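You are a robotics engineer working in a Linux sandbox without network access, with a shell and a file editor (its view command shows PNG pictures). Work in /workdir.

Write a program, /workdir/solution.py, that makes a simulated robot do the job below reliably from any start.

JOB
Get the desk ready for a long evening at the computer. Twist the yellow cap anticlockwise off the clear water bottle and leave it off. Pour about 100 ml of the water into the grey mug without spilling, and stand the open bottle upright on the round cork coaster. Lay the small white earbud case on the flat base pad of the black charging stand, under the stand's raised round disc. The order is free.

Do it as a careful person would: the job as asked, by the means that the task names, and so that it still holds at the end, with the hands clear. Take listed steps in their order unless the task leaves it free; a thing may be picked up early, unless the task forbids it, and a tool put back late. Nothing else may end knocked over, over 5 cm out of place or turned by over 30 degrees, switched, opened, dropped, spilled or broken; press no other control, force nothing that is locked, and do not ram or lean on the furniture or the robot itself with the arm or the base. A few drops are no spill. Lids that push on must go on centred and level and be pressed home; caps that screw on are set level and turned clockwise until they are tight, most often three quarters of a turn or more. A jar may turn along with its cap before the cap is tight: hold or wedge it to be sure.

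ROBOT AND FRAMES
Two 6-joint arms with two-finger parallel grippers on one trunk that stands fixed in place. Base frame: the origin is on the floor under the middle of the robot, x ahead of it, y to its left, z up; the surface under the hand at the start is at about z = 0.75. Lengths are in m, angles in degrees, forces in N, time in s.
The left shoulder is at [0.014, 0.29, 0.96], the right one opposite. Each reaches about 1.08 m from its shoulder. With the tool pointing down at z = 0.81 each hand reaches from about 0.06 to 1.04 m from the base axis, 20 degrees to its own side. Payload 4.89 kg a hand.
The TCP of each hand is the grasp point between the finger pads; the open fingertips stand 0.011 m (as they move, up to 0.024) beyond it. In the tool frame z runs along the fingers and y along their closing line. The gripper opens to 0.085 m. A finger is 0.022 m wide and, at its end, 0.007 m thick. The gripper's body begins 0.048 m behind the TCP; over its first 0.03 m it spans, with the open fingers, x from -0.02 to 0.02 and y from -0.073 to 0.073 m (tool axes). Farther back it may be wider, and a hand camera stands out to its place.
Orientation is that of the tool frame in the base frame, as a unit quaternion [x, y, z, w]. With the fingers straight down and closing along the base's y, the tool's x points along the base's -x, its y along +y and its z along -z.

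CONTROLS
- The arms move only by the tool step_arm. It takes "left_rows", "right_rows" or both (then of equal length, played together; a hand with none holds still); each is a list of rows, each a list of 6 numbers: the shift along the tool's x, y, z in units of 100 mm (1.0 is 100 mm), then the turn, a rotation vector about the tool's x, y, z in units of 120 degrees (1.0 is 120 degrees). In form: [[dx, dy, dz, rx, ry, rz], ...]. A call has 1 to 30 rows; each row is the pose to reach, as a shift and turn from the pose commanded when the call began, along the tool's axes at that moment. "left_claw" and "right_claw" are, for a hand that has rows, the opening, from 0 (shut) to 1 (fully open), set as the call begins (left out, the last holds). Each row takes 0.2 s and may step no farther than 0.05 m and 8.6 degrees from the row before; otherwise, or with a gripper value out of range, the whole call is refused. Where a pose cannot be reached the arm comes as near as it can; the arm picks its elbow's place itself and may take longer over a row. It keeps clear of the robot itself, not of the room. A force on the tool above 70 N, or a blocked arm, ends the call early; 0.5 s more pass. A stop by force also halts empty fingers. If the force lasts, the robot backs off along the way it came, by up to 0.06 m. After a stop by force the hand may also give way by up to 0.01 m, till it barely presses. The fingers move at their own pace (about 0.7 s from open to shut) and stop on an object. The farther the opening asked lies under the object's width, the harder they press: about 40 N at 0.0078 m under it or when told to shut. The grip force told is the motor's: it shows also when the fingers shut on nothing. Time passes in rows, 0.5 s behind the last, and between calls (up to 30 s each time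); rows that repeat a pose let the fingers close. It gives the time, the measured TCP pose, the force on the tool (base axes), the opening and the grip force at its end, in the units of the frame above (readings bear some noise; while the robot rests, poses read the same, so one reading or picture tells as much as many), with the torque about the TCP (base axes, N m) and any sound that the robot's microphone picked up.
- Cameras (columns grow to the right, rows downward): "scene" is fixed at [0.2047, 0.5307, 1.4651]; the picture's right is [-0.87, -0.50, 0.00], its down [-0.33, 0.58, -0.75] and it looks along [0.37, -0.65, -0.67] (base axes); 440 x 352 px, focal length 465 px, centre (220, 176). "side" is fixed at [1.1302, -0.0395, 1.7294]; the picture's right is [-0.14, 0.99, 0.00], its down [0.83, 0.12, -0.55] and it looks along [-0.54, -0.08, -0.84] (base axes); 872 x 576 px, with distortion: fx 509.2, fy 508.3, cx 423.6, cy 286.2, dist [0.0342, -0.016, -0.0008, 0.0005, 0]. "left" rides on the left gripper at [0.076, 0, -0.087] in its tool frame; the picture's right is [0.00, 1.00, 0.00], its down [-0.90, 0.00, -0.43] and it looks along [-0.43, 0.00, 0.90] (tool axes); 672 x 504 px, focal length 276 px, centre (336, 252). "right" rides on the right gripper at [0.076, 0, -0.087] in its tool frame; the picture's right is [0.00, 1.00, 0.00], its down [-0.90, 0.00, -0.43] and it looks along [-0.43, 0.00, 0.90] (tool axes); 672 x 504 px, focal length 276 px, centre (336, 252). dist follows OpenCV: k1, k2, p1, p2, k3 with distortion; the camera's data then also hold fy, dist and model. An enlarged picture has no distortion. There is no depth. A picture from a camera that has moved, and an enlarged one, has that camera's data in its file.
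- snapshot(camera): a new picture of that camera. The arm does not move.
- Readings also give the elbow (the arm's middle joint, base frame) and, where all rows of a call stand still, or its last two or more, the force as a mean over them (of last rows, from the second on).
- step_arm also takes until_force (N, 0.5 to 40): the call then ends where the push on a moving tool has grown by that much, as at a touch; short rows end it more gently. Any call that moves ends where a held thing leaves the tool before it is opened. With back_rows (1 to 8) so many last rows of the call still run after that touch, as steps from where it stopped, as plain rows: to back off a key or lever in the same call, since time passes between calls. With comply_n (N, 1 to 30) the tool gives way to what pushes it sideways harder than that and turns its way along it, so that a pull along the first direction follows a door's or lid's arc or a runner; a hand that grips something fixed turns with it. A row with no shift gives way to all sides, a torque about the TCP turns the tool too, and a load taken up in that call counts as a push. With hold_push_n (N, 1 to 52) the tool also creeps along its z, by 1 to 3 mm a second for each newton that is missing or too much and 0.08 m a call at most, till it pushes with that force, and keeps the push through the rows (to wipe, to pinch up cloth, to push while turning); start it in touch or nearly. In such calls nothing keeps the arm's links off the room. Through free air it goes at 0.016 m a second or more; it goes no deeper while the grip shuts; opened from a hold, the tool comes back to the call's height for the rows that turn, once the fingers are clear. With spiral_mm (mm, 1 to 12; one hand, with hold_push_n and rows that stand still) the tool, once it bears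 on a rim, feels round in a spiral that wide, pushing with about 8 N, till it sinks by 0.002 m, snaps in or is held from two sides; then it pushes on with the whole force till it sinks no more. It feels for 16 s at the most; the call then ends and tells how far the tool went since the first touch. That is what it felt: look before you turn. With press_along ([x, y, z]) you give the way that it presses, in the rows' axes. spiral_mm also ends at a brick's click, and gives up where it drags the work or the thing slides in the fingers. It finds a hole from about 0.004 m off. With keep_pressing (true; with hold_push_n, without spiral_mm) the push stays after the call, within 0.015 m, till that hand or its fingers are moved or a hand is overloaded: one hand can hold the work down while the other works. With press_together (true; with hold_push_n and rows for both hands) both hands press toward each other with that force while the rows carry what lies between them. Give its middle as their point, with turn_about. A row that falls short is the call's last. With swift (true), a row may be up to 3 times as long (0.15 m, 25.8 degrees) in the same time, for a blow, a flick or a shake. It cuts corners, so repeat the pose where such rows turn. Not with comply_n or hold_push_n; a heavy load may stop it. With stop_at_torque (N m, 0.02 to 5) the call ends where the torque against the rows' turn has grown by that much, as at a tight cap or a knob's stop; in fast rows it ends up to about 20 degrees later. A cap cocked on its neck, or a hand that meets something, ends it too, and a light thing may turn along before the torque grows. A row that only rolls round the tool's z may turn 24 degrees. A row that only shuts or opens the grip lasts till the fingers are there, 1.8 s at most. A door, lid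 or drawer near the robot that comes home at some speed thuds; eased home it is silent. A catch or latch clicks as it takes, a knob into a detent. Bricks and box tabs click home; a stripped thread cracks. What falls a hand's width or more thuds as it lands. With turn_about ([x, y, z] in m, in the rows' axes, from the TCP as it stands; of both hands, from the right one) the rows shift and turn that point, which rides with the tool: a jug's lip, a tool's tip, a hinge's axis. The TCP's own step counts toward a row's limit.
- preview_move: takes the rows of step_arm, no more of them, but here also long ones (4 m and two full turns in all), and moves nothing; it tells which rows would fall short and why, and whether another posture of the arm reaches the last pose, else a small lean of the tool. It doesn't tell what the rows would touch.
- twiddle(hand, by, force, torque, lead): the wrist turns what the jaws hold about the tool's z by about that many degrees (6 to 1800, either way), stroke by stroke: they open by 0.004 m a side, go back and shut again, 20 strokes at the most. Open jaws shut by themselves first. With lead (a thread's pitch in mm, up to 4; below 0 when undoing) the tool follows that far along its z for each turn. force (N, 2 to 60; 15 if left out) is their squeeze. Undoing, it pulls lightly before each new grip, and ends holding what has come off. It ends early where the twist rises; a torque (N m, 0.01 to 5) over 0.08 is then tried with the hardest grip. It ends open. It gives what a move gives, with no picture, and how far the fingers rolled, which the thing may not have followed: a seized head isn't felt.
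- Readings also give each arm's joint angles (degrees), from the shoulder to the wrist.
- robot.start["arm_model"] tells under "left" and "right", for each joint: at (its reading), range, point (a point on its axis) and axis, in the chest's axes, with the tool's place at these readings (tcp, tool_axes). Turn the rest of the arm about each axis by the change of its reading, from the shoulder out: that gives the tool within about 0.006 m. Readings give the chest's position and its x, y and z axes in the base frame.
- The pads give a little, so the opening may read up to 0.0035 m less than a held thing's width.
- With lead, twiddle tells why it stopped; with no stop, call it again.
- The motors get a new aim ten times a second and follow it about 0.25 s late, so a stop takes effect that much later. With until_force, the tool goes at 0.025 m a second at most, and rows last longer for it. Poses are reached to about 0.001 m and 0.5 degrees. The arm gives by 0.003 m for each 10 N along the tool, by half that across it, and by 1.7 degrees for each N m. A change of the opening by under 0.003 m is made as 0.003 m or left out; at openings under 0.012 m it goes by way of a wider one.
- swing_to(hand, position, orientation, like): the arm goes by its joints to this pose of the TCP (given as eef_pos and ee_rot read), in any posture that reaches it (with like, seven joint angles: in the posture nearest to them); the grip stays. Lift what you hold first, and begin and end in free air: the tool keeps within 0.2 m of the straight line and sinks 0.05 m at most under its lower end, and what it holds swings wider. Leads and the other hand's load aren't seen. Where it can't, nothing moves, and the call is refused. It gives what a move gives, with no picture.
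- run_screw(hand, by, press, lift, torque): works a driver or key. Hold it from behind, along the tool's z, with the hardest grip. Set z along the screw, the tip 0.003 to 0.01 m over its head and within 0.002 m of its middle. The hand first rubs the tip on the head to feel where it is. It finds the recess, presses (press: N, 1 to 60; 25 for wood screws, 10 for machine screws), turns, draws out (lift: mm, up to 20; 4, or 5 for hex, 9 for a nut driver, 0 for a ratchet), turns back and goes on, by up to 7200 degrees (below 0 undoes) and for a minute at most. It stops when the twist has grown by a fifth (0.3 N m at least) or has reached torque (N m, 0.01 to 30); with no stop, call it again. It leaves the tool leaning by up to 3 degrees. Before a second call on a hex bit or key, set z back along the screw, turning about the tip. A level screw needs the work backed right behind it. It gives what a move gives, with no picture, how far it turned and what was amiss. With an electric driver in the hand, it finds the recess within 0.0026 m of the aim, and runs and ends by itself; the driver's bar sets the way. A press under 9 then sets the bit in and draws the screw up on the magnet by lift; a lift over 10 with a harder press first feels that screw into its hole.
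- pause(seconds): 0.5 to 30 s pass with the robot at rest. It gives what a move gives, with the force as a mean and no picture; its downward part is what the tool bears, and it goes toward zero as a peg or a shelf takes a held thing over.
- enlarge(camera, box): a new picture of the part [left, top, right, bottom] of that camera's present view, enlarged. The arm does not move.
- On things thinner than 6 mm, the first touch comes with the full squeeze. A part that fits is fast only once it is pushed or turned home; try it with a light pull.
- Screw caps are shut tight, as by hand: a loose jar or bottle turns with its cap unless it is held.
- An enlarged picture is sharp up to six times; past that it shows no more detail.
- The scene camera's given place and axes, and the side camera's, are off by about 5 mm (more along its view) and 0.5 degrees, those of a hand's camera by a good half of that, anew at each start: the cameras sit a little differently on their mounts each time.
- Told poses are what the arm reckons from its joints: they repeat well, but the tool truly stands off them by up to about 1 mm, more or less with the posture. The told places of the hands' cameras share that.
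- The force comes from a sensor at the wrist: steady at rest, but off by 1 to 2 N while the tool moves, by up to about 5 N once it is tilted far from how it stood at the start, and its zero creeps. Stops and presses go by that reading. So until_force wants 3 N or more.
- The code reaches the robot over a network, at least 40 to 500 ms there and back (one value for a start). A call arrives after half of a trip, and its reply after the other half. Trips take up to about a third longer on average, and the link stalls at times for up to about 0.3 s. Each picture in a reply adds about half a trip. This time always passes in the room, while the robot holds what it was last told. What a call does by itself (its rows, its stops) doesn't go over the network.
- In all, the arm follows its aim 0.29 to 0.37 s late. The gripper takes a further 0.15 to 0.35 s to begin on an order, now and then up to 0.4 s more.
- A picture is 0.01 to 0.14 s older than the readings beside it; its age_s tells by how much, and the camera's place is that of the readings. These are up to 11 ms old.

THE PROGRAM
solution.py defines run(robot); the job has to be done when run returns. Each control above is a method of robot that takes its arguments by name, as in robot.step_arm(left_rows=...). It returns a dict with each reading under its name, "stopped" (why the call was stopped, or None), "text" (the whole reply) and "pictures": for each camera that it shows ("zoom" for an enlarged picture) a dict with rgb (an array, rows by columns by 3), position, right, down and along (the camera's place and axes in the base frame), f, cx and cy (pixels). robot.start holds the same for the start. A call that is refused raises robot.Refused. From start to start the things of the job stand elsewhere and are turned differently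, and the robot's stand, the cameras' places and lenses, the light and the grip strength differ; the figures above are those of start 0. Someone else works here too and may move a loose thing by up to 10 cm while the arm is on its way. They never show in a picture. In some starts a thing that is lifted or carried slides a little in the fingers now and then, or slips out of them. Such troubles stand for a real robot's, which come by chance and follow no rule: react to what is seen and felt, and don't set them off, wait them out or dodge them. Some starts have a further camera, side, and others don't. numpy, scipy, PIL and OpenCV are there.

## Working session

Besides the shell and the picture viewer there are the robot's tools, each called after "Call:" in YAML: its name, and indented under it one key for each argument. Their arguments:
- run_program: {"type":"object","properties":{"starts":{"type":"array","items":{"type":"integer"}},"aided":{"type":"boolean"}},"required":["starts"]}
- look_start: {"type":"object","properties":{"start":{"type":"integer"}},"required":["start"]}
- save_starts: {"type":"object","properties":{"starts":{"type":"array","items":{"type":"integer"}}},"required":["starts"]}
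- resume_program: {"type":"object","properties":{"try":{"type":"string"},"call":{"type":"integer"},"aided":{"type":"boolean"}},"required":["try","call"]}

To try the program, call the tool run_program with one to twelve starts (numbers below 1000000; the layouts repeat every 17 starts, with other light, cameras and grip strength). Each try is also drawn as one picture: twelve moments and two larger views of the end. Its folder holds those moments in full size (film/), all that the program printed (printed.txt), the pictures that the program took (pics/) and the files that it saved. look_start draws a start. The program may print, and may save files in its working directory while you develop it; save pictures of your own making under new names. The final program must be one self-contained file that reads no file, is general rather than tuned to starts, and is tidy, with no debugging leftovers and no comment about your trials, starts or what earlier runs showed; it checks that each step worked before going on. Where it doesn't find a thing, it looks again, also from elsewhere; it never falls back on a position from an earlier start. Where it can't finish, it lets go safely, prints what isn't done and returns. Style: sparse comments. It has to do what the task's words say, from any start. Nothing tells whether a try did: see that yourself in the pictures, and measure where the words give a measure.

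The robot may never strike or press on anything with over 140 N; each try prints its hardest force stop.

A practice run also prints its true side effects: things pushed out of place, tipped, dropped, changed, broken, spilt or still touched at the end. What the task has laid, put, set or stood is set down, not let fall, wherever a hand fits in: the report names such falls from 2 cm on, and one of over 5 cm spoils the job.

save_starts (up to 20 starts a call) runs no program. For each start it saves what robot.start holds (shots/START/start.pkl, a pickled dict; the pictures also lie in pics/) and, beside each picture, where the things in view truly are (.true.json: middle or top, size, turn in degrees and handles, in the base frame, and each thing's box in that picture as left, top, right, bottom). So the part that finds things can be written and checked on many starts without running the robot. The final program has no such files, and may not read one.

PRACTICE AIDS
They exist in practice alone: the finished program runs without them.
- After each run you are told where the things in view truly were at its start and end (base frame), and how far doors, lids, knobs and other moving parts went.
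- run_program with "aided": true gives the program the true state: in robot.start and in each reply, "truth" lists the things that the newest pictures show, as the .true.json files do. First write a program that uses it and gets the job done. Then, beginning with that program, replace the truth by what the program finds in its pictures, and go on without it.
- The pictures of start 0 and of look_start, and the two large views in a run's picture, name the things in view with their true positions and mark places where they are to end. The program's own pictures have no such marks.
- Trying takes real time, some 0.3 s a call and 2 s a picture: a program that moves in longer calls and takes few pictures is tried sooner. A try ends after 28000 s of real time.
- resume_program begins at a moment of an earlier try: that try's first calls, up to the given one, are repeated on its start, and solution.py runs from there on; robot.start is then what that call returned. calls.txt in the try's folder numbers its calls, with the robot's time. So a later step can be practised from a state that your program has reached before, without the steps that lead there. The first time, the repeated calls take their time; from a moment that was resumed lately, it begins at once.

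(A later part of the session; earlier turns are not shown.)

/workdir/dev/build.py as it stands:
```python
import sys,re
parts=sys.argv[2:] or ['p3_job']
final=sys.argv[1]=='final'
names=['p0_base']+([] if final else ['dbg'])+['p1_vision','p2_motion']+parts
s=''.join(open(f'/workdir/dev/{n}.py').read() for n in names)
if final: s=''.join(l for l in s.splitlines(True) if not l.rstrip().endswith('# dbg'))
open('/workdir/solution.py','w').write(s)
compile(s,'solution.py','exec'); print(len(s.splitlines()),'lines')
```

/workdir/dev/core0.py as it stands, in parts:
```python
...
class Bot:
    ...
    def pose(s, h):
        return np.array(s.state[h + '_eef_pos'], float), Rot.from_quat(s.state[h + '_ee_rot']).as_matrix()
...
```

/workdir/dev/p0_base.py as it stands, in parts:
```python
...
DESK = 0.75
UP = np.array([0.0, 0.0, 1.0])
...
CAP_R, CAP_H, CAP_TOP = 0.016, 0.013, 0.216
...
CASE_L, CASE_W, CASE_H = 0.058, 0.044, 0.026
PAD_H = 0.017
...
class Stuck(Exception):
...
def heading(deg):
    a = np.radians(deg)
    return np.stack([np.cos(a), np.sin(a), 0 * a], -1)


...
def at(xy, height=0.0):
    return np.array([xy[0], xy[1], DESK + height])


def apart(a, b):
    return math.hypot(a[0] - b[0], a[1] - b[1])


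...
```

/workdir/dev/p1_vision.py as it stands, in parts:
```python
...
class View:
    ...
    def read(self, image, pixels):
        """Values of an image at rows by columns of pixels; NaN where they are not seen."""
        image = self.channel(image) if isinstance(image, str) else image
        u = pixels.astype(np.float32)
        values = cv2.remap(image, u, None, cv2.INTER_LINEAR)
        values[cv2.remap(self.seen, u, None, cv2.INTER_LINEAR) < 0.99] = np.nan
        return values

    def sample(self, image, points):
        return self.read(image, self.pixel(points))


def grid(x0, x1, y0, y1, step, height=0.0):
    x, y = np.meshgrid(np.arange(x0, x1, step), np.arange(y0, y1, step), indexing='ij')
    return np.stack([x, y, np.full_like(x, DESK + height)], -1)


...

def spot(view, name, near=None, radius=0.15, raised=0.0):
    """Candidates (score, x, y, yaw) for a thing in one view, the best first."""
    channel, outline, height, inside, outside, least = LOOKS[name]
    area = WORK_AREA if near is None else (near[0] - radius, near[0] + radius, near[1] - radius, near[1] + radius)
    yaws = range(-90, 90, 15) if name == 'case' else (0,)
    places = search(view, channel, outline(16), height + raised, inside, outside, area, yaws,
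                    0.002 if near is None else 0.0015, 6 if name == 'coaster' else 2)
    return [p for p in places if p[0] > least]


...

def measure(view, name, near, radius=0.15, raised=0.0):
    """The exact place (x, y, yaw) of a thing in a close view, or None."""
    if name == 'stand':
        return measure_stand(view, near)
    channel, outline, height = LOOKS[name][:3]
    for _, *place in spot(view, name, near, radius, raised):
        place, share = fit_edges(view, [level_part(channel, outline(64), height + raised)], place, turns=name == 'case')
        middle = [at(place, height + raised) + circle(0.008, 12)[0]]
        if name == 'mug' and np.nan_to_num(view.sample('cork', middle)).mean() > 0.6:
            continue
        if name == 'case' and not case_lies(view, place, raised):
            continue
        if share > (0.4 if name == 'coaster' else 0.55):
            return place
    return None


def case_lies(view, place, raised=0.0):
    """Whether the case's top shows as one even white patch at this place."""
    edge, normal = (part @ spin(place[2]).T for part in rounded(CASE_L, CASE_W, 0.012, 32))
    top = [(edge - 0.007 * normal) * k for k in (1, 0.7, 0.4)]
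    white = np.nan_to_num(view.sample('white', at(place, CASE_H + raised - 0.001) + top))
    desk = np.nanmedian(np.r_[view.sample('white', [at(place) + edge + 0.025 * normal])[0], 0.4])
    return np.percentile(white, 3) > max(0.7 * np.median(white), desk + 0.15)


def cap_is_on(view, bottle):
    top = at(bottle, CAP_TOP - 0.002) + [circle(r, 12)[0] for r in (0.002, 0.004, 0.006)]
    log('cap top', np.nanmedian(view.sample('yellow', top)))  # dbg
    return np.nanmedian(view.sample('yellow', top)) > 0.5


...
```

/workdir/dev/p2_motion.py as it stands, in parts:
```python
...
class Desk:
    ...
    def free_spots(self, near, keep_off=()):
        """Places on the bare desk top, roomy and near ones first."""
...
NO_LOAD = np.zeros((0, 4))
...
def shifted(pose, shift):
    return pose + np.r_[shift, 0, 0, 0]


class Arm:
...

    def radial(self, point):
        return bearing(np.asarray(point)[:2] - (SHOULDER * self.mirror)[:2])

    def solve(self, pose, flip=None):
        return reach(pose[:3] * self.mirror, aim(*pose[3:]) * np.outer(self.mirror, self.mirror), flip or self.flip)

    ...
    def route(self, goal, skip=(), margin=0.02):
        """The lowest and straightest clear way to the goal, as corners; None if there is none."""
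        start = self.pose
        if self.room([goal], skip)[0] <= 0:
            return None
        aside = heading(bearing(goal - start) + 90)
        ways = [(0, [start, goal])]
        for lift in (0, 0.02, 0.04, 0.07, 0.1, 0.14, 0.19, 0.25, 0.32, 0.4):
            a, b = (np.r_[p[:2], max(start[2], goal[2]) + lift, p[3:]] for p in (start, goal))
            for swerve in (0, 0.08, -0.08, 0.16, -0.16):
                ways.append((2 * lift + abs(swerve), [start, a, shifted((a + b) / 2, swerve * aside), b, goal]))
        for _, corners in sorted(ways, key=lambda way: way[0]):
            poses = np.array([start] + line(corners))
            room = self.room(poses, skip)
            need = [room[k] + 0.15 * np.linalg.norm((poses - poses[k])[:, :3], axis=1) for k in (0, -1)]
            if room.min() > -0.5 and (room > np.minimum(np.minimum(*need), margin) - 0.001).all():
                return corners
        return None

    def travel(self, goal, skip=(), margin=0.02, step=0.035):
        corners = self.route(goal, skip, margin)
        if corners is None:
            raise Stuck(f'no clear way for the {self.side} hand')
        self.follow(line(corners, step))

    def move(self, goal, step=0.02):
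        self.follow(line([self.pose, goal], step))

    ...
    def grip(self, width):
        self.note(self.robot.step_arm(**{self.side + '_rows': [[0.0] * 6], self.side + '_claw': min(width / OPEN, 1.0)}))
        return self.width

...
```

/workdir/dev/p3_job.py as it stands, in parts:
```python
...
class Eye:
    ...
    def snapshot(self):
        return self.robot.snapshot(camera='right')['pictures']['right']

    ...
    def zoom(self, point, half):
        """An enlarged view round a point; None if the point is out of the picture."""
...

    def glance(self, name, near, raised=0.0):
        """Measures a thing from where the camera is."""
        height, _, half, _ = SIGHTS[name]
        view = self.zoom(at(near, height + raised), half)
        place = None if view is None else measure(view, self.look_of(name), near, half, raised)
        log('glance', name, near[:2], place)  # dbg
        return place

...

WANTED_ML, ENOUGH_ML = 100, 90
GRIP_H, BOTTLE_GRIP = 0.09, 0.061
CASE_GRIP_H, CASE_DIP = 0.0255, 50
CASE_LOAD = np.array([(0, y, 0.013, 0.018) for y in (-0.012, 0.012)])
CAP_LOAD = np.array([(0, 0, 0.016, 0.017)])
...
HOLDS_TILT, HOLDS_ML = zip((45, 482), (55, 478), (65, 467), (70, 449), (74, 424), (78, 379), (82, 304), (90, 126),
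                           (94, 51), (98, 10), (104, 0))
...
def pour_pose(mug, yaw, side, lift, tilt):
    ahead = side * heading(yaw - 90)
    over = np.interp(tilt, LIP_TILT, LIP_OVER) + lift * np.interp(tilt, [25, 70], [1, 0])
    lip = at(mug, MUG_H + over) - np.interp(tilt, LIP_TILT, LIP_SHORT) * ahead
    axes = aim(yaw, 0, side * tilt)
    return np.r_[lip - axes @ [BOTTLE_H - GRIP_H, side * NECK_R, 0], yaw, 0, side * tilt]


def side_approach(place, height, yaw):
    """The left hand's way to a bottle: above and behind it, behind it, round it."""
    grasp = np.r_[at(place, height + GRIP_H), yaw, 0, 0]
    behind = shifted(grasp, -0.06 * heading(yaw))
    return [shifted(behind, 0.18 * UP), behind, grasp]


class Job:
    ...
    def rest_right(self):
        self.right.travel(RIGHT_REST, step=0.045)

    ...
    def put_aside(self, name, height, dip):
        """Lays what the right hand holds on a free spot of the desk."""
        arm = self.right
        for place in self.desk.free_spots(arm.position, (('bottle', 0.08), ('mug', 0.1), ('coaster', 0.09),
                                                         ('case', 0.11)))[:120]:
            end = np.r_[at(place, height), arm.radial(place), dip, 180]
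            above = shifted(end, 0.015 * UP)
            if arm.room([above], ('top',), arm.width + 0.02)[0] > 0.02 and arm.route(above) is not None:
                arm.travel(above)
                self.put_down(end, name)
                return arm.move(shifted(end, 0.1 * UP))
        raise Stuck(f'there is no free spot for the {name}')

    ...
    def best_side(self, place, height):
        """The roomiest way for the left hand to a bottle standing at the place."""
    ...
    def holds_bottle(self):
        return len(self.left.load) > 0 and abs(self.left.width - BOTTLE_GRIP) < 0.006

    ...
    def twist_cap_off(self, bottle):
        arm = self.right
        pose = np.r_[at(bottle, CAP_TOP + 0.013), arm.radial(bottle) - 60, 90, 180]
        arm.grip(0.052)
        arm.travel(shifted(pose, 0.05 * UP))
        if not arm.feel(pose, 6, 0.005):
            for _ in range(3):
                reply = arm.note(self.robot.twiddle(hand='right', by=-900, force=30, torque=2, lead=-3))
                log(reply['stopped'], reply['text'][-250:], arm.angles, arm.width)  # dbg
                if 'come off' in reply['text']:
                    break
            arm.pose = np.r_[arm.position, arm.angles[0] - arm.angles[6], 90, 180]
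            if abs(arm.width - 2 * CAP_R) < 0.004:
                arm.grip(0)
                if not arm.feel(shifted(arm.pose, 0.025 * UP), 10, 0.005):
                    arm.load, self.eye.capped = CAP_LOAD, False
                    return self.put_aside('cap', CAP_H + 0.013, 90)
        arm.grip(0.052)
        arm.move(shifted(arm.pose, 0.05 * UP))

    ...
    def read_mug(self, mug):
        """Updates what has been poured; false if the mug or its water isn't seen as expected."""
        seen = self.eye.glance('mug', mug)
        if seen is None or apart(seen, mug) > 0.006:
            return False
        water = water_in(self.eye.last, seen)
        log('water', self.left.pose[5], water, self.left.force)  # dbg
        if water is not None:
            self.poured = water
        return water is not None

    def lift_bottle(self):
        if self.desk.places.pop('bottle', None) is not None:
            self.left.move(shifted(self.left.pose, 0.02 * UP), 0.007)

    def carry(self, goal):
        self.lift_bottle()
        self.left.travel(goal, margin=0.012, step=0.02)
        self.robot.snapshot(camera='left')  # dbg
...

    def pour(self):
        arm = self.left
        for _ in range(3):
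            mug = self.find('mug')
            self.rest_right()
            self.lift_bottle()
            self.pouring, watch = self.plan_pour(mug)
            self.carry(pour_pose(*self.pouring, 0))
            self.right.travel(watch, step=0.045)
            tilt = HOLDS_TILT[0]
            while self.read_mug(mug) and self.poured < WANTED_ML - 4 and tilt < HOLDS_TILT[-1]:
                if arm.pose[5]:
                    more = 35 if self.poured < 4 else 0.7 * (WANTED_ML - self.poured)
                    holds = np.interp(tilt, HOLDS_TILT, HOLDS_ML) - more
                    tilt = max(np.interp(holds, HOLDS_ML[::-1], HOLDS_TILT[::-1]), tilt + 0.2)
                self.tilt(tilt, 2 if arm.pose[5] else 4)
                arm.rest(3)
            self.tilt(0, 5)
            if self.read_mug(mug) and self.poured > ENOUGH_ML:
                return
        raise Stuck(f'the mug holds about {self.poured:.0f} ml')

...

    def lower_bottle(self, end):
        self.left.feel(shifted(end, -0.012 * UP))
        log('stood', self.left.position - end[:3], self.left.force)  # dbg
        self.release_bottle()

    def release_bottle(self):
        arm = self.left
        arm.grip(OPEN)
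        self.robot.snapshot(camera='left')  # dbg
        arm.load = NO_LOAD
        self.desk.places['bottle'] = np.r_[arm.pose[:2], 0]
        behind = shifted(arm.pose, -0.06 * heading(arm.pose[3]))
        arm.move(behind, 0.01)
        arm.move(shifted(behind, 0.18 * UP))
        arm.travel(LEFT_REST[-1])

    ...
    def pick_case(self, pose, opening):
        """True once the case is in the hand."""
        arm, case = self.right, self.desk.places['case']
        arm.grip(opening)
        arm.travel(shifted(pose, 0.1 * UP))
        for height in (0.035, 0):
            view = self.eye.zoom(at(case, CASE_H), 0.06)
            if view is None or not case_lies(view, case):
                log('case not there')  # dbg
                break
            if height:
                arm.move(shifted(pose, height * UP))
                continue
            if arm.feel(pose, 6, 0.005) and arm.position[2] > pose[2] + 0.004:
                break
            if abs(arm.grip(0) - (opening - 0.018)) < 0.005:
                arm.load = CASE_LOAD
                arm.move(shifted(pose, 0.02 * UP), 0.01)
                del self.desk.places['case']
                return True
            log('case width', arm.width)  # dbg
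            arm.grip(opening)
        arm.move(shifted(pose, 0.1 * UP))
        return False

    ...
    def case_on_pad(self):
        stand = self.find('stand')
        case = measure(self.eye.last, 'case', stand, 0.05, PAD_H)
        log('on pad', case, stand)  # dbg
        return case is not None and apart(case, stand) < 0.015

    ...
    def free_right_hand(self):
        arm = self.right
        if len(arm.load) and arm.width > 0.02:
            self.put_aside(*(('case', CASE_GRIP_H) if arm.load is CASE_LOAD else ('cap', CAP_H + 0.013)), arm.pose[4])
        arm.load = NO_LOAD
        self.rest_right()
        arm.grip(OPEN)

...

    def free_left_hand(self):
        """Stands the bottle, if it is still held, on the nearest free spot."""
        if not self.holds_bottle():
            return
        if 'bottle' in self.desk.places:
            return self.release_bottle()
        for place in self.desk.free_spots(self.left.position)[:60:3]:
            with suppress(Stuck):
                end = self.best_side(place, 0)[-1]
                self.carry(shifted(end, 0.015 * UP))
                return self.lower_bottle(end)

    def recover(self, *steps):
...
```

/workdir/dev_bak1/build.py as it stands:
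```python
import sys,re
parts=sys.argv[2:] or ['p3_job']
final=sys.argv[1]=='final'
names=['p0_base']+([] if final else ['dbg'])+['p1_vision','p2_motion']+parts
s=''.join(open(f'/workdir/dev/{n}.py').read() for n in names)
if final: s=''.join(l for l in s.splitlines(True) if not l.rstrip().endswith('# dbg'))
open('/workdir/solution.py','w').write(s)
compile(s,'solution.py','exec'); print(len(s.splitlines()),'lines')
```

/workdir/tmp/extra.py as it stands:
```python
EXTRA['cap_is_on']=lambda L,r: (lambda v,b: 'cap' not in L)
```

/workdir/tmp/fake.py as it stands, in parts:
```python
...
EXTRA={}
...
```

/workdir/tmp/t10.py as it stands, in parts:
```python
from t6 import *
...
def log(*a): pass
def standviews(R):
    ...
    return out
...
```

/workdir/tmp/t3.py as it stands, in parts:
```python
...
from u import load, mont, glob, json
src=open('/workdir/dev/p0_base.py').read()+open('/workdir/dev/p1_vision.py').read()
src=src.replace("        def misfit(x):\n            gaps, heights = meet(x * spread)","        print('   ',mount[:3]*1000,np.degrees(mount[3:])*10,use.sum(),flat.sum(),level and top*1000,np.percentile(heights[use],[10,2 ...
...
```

```bash
cd /workdir; python3 - <<'E'
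p='dev/p1_vision.py'; s=open(p).read()
s=s.replace('''def cap_is_on(''','''def case_at_stand(view, stand):
    """The middle of a pale body of the case's size on or next to the stand's base, or None."""
    points = grid(stand[0] - 0.13, stand[0] + 0.06, stand[1] - 0.09, stand[1] + 0.09, 0.001, PAD_H + CASE_H / 2)
    light = view.sample('light', points)
    pale = np.nan_to_num(light) > np.nanpercentile(light, [50, 98]).mean()
    pale = cv2.morphologyEx(pale.astype(np.uint8), cv2.MORPH_OPEN, np.ones((13, 13), np.uint8))
    count, labels = cv2.connectedComponents(pale)
    for k in range(1, count):
        body = labels == k
        if 0.9 < body.sum() * 1e-6 / (CASE_L * CASE_W) < 2 and np.median(light[body]) > np.nanmedian(light) + 0.5:
            return points[body].mean(0)
    return None


def cap_is_on(''')
s=s.replace("def spot(view, name, near=None, radius=0.15, raised=0.0):","def spot(view, name, near=None, radius=0.15):").replace("outline(16), height + raised,","outline(16), height,")
s=s.replace("def measure(view, name, near, radius=0.15, raised=0.0):","def measure(view, name, near, radius):").replace("spot(view, name, near, radius, raised)","spot(view, name, near, radius)").replace("outline(64), height + raised)","outline(64), height)").replace("at(place, height + raised)","at(place, height)").replace("case_lies(view, place, raised)","case_lies(view, place)").replace("def case_lies(view, place, raised=0.0)","def case_lies(view, place)").replace("CASE_H + raised - 0.001","CASE_H - 0.001")
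open(p,'w').write(s)

p='dev/p2_motion.py'; s=open(p).read()
s=s.replace("ways.append((2 * lift + abs(swerve), [","ways.append((climb * lift + abs(swerve), [").replace("        ways = [(0, [start, goal])]\n","        ways, climb = [(0, [start, goal])], 6 if len(self.load) else 2\n").replace("for swerve in (0, 0.08, -0.08, 0.16, -0.16):","for swerve in (0, 0.05, -0.05, 0.1, -0.1, 0.17, -0.17):").replace("for lift in (0, 0.02, 0.04, 0.07,","for lift in (0, 0.015, 0.03, 0.05, 0.07,")
open(p,'w').write(s)

p='dev/p3_job.py'; s=open(p).read()
s=s.replace('''    def glance(self, name, near, raised=0.0):''','''    def glance(self, name, near):''').replace("self.zoom(at(near, height + raised), half)","self.zoom(at(near, height), half)").replace("near, half, raised)","near, half)")
s=s.replace('''    behind = shifted(grasp, -0.06 * heading(yaw))
    return [shifted(behind, 0.18 * UP), behind, grasp]''','''    behind = shifted(grasp, 0.02 * UP - 0.042 * heading(yaw))
    return [shifted(behind, 0.16 * UP), behind, grasp]''')
s=s.replace('''        behind = shifted(arm.pose, -0.06 * heading(arm.pose[3]))
        arm.move(behind, 0.01)
        arm.move(shifted(behind, 0.18 * UP))
''','''        above, behind, _ = side_approach(arm.pose, arm.pose[2] - DESK - GRIP_H, arm.pose[3])
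        arm.move(behind, 0.01)
        arm.move(above)
''')
s=s.replace("case = measure(self.eye.last, 'case', stand, 0.05, PAD_H)","case = case_at_stand(self.eye.last, stand)")
s=s.replace('''                    holds = np.interp(tilt, HOLDS_TILT, HOLDS_ML) - more
''','''                    tilt = math.degrees(math.acos(arm.axes[2, 0]))
                    holds = np.interp(tilt, HOLDS_TILT, HOLDS_ML) - more
''').replace("log('water', self.left.pose[5], water, self.left.force)","log('water', math.degrees(math.acos(self.left.axes[2, 0])), water, self.left.pose[5])")
s=s.replace("self.poured < WANTED_ML - 4 and","self.poured < WANTED_ML - 6 and")
s=s.replace('''        arm.grip(0.052)
        arm.travel(shifted(pose, 0.05 * UP))
''','''        if arm.solve(shifted(pose, 0.05 * UP + 0.01 * heading(arm.radial(bottle)))) is None:
            self.rest_right()
            self.stand_aside(at(bottle) - 0.2 * heading(arm.radial(bottle)))
            raise Stuck('the cap was out of reach')
        arm.grip(0.052)
        arm.travel(shifted(pose, 0.05 * UP))
''')
s=s.replace('''    def free_left_hand(self):
        """Stands the bottle, if it is still held, on the nearest free spot."""
        if not self.holds_bottle():
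            return
        if 'bottle' in self.desk.places:
            return self.release_bottle()
        for place in self.desk.free_spots(self.left.position)[:60:3]:
            with suppress(Stuck):
                end = self.best_side(place, 0)[-1]
                self.carry(shifted(end, 0.015 * UP))
                return self.lower_bottle(end)
''','''    def free_left_hand(self):
        if self.holds_bottle() and 'bottle' in self.desk.places:
            self.release_bottle()
        elif self.holds_bottle():
            self.stand_aside(self.left.position)
''')
s=s.replace('''    def lower_bottle(self, end):''','''    def stand_aside(self, near):
        """Stands the bottle on a free spot of the desk."""
        self.lift_bottle()
        for place in self.desk.free_spots(near)[:60:3]:
            try:
                end = self.best_side(place, 0)[-1]
            except Stuck:
                continue
            self.carry(shifted(end, 0.015 * UP))
            return self.lower_bottle(end)
        raise Stuck('there is no free spot for the bottle')

    def lower_bottle(self, end):''')
s=s.replace('''        if len(arm.load) and arm.width > 0.02:
            self.put_aside(*(('case', CASE_GRIP_H) if arm.load is CASE_LOAD else ('cap', CAP_H + 0.013)), arm.pose[4])
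        arm.load = NO_LOAD
''','''        name, height = ('case', CASE_GRIP_H) if arm.load is CASE_LOAD else ('cap', CAP_GRIP_H)
        if len(arm.load) and arm.width > 0.02:
            self.put_aside(name, height, arm.pose[4])
        elif len(arm.load):
            arm.load = NO_LOAD
            arm.move(shifted(arm.pose, 0.05 * UP))
            self.desk.places[name] = np.r_[arm.position[:2], 0]
''').replace("self.put_aside('cap', CAP_H + 0.013, 90)","self.put_aside('cap', CAP_GRIP_H, 90)").replace("CASE_GRIP_H, CASE_DIP = 0.0255, 50\n","CAP_GRIP_H, CASE_GRIP_H, CASE_DIP = CAP_H + 0.013, 0.0255, 50\n").replace("at(bottle, CAP_TOP + 0.013)","at(bottle, CAP_TOP - CAP_H + CAP_GRIP_H)")
s=s.replace("                arm.load = CASE_LOAD\n","                arm.load = CASE_LOAD\n                log('case held', arm.width)  # dbg\n                self.eye.snapshot()  # dbg\n")
open(p,'w').write(s)
E
cat >> tmp/extra.py <<'E'
EXTRA['case_at_stand']=lambda L,r: (lambda v,st: L['case'] if apart(L['case'],st)<0.1 else None)
E
python3 dev/build.py dev; cd tmp; cat > t12.py <<'E'
from t10 import *
for R in sorted(glob.glob('/workdir/runs/012_*')):
    print(R[-2:],[None if (c:=case_at_stand(v,g)) is None else np.round((c[:2]-g[:2])*1000,1).tolist() for f,v,g in standviews(R)])
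E
python3 t12.py; (python3 fake.py all 0 > o0.txt 2>&1 & python3 fake.py all 1 > o1.txt 2>&1; wait); cat o0.txt o1.txt | sed "s/'cap': 0.25, //" | cut -c1-200; for k in 0 6 70 87 96; do python3 fake.py r $k | tail -1 | cut -c1-250; done
```

```text
1370 lines
52 [None, None, [0.4, -1.4], [0.4, -1.4], [0.4, -1.5]]
53 [None, None, [3.1, 0.0], [3.1, -0.0]]
54 [None, None, [2.0, 0.9], [2.1, 0.9], [2.5, 0.5], [2.0, 0.9], [2.5, -6.3], [2.0, 0.8]]
55 [None, None, None, [1.5, -0.4], [1.6, -0.2]]
56 [None, None, [0.7, -0.1], [0.7, -0.1]]
57 [None, None, [2.1, -1.1]]
Traceback (most recent call last):
  File "/workdir/tmp/fake.py", line 104, in <module>
    for n in range(int(sys.argv[2]),17,2): print(n,play(layout(n),n)[1],flush=True)
                                                   ~~~~^^^^^^^^^^^^^
  File "/workdir/tmp/fake.py", line 95, in play
    t=time.time(); G['run'](r)
                   ~~~~~~~~^^^
  File "<string>", line 1361, in run
  File "<string>", line 1346, in attempt
  File "<string>", line 1196, in serve_water
  File "<string>", line 1135, in pour
  File "<string>", line 1100, in read_mug
ValueError: math domain error
Traceback (most recent call last):
  File "/workdir/tmp/fake.py", line 104, in <module>
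    for n in range(int(sys.argv[2]),17,2): print(n,play(layout(n),n)[1],flush=True)
                                                   ~~~~^^^^^^^^^^^^^
  File "/workdir/tmp/fake.py", line 95, in play
    t=time.time(); G['run'](r)
                   ~~~~~~~~^^^
  File "<string>", line 1361, in run
  File "<string>", line 1346, in attempt
  File "<string>", line 1196, in serve_water
  File "<string>", line 1135, in pour
  File "<string>", line 1100, in read_mug
ValueError: math domain error
ok  sim 299s cpu 2s regrasp 0 carry {'bottle': 0.12, 'cap': 0.25, 'case': 0.08} (['The mug holds about 94 ml.'], ['trouble the cap was out of reach'])Traceback (most recent call last):
  File "/workdir/tmp/fake.py", line 111, in <module>
    elif a=='r': k=int(sys.argv[2]); print(play(randomlayout(np.random.default_rng(k)),k%17,True)[1])
                                           ~~~~^^^^^^^^^^^^^^^^^^^^^^^^^^^^^^^^^^^^^^^^^^^^^^^^^^
  File "/workdir/tmp/fake.py", line 95, in play
    t=time.time(); G['run'](r)
                   ~~~~~~~~^^^
  File "<string>", line 1361, in run
  File "<string>", line 1346, in attempt
  File "<string>", line 1196, in serve_water
  File "<string>", line 1126, in pour
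  File "<string>", line 1100, in read_mug
ValueError: math domain error
Traceback (most recent call last):
  File "/workdir/tmp/fake.py", line 111, in <module>
    elif a=='r': k=int(sys.argv[2]); print(play(randomlayout(np.random.default_rng(k)),k%17,True)[1])
                                           ~~~~^^^^^^^^^^^^^^^^^^^^^^^^^^^^^^^^^^^^^^^^^^^^^^^^^^
  File "/workdir/tmp/fake.py", line 95, in play
    t=time.time(); G['run'](r)
                   ~~~~~~~~^^^
  File "<string>", line 1361, in run
  File "<string>", line 1346, in attempt
  File "<string>", line 1196, in serve_water
  File "<string>", line 1135, in pour
  File "<string>", line 1100, in read_mug
ValueError: math domain error
Traceback (most recent call last):
  File "/workdir/tmp/fake.py", line 111, in <module>
    elif a=='r': k=int(sys.argv[2]); print(play(randomlayout(np.random.default_rng(k)),k%17,True)[1])
                                           ~~~~^^^^^^^^^^^^^^^^^^^^^^^^^^^^^^^^^^^^^^^^^^^^^^^^^^
  File "/workdir/tmp/fake.py", line 95, in play
    t=time.time(); G['run'](r)
                   ~~~~~~~~^^^
  File "<string>", line 1361, in run
  File "<string>", line 1346, in attempt
  File "<string>", line 1196, in serve_water
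  File "<string>", line 1126, in pour
  File "<string>", line 1100, in read_mug
ValueError: math domain error
Traceback (most recent call last):
  File "/workdir/tmp/fake.py", line 111, in <module>
    elif a=='r': k=int(sys.argv[2]); print(play(randomlayout(np.random.default_rng(k)),k%17,True)[1])
                                           ~~~~^^^^^^^^^^^^^^^^^^^^^^^^^^^^^^^^^^^^^^^^^^^^^^^^^^
  File "/workdir/tmp/fake.py", line 95, in play
    t=time.time(); G['run'](r)
                   ~~~~~~~~^^^
  File "<string>", line 1361, in run
  File "<string>", line 1346, in attempt
  File "<string>", line 1196, in serve_water
  File "<string>", line 1126, in pour
  File "<string>", line 1100, in read_mug
ValueError: math domain error
```

```bash
cd /workdir; python3 - <<'E'
p='dev/p3_job.py'; s=open(p).read()
s=s.replace("tilt = math.degrees(math.acos(arm.axes[2, 0]))","tilt = arm.tilted()").replace("math.degrees(math.acos(self.left.axes[2, 0]))","self.left.tilted()").replace("WANTED_ML, ENOUGH_ML = 100, 90","WANTED_ML, ENOUGH_ML = 100, 88")
open(p,'w').write(s)
p='dev/p2_motion.py'; s=open(p).read()
s=s.replace('''    def radial(self''','''    def tilted(self):
        """The measured angle between the tool's x and the vertical."""
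        return math.degrees(math.atan2(math.hypot(*self.axes[:2, 0]), self.axes[2, 0]))

    def radial(self''')
open(p,'w').write(s)
E
python3 dev/build.py dev; cd tmp; (python3 fake.py all 0 > o0.txt 2>&1 & python3 fake.py all 1 > o1.txt 2>&1; wait); cat o0.txt o1.txt | sed "s/'cap': 0.25, //" | cut -c1-200; for k in 0 6 70 87 96; do python3 fake.py r $k 2>&1| tail -1 | cut -c1-250; done
```

```text
1374 lines
0 ok  sim 230s cpu 2s regrasp 0 carry {'bottle': 0.12, 'case': 0.07} 
2 ok  sim 235s cpu 2s regrasp 0 carry {'bottle': 0.15, 'case': 0.08} 
4 ok  sim 236s cpu 2s regrasp 0 carry {'bottle': 0.15, 'case': 0.08} 
6 ok  sim 232s cpu 2s regrasp 0 carry {'bottle': 0.15, 'case': 0.08} 
8 ok  sim 224s cpu 1s regrasp 0 carry {'bottle': 0.12, 'case': 0.08} 
10 ok  sim 233s cpu 1s regrasp 0 carry {'bottle': 0.15, 'case': 0.08} 
12 ok  sim 235s cpu 3s regrasp 0 carry {'bottle': 0.15, 'case': 0.08} 
14 ok  sim 226s cpu 2s regrasp 0 carry {'bottle': 0.15, 'case': 0.08} 
16 ok  sim 257s cpu 3s regrasp 1 carry {'bottle': 0.15, 'case': 0.08} 
1 ok  sim 258s cpu 3s regrasp 1 carry {'bottle': 0.15, 'case': 0.08} 
3 ok  sim 246s cpu 2s regrasp 1 carry {'bottle': 0.15, 'case': 0.1} 
5 ok  sim 249s cpu 3s regrasp 1 carry {'bottle': 0.15, 'case': 0.1} 
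7 ok  sim 233s cpu 2s regrasp 0 carry {'bottle': 0.21, 'case': 0.08} 
9 ok  sim 217s cpu 1s regrasp 0 carry {'bottle': 0.12, 'case': 0.08} 
11 ok  sim 254s cpu 3s regrasp 1 carry {'bottle': 0.15, 'case': 0.08} 
13 ok  sim 265s cpu 3s regrasp 1 carry {'bottle': 0.12, 'case': 0.08} 
15 ok  sim 234s cpu 3s regrasp 0 carry {'bottle': 0.15, 'case': 0.08} 
ok  sim 256s cpu 2s regrasp 1 carry {'cap': 0.25, 'bottle': 0.13, 'case': 0.08} 
ok  sim 228s cpu 2s regrasp 0 carry {'cap': 0.25, 'bottle': 0.12, 'case': 0.08} 
ok  sim 299s cpu 2s regrasp 0 carry {'bottle': 0.12, 'cap': 0.25, 'case': 0.08} (['The mug holds about 94 ml.'], ['trouble the cap was out of reach'])
ok  sim 300s cpu 2s regrasp 0 carry {'bottle': 0.12, 'cap': 0.25, 'case': 0.08} (['The mug holds about 94 ml.'], ['trouble the cap was out of reach'])
ok  sim 229s cpu 2s regrasp 0 carry {'cap': 0.25, 'bottle': 0.15, 'case': 0.08} 
```

```bash
cd /workdir; sed -i 's/lift \* np.interp(tilt, \[25, 70\], \[1, 0\])/lift * np.interp(tilt, [0, 16, 25, 70], [0, 1, 1, 0])/' dev/p3_job.py; python3 dev/build.py dev; cd tmp; (python3 fake.py all 0 > o0.txt 2>&1 & python3 fake.py all 1 > o1.txt 2>&1; wait); cat o0.txt o1.txt | sed "s/'cap': 0.25, //; s/sim.*carry//" | cut -c1-200 | tr '\n' ';'
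```

```text
1374 lines
0 ok   {'bottle': 0.15, 'case': 0.07} ;2 ok   {'bottle': 0.15, 'case': 0.08} ;4 ok   {'bottle': 0.15, 'case': 0.08} ;6 ok   {'bottle': 0.15, 'case': 0.08} ;8 ok   {'bottle': 0.15, 'case': 0.08} ;10 ok   {'bottle': 0.15, 'case': 0.08} ;12 ok   {'bottle': 0.15, 'case': 0.08} ;14 ok   {'bottle': 0.15, 'case': 0.08} ;16 ok   {'bottle': 0.15, 'case': 0.08} ;1 ok   {'bottle': 0.15, 'case': 0.08} ;3 ok   {'bottle': 0.15, 'case': 0.1} ;5 ok   {'bottle': 0.15, 'case': 0.1} ;7 ok   {'bottle': 0.16, 'case': 0.08} ;9 ok   {'bottle': 0.15, 'case': 0.08} ;11 ok   {'bottle': 0.15, 'case': 0.08} ;13 ok   {'bottle': 0.15, 'case': 0.08} ;15 ok   {'bottle': 0.15, 'case': 0.08} ;
```

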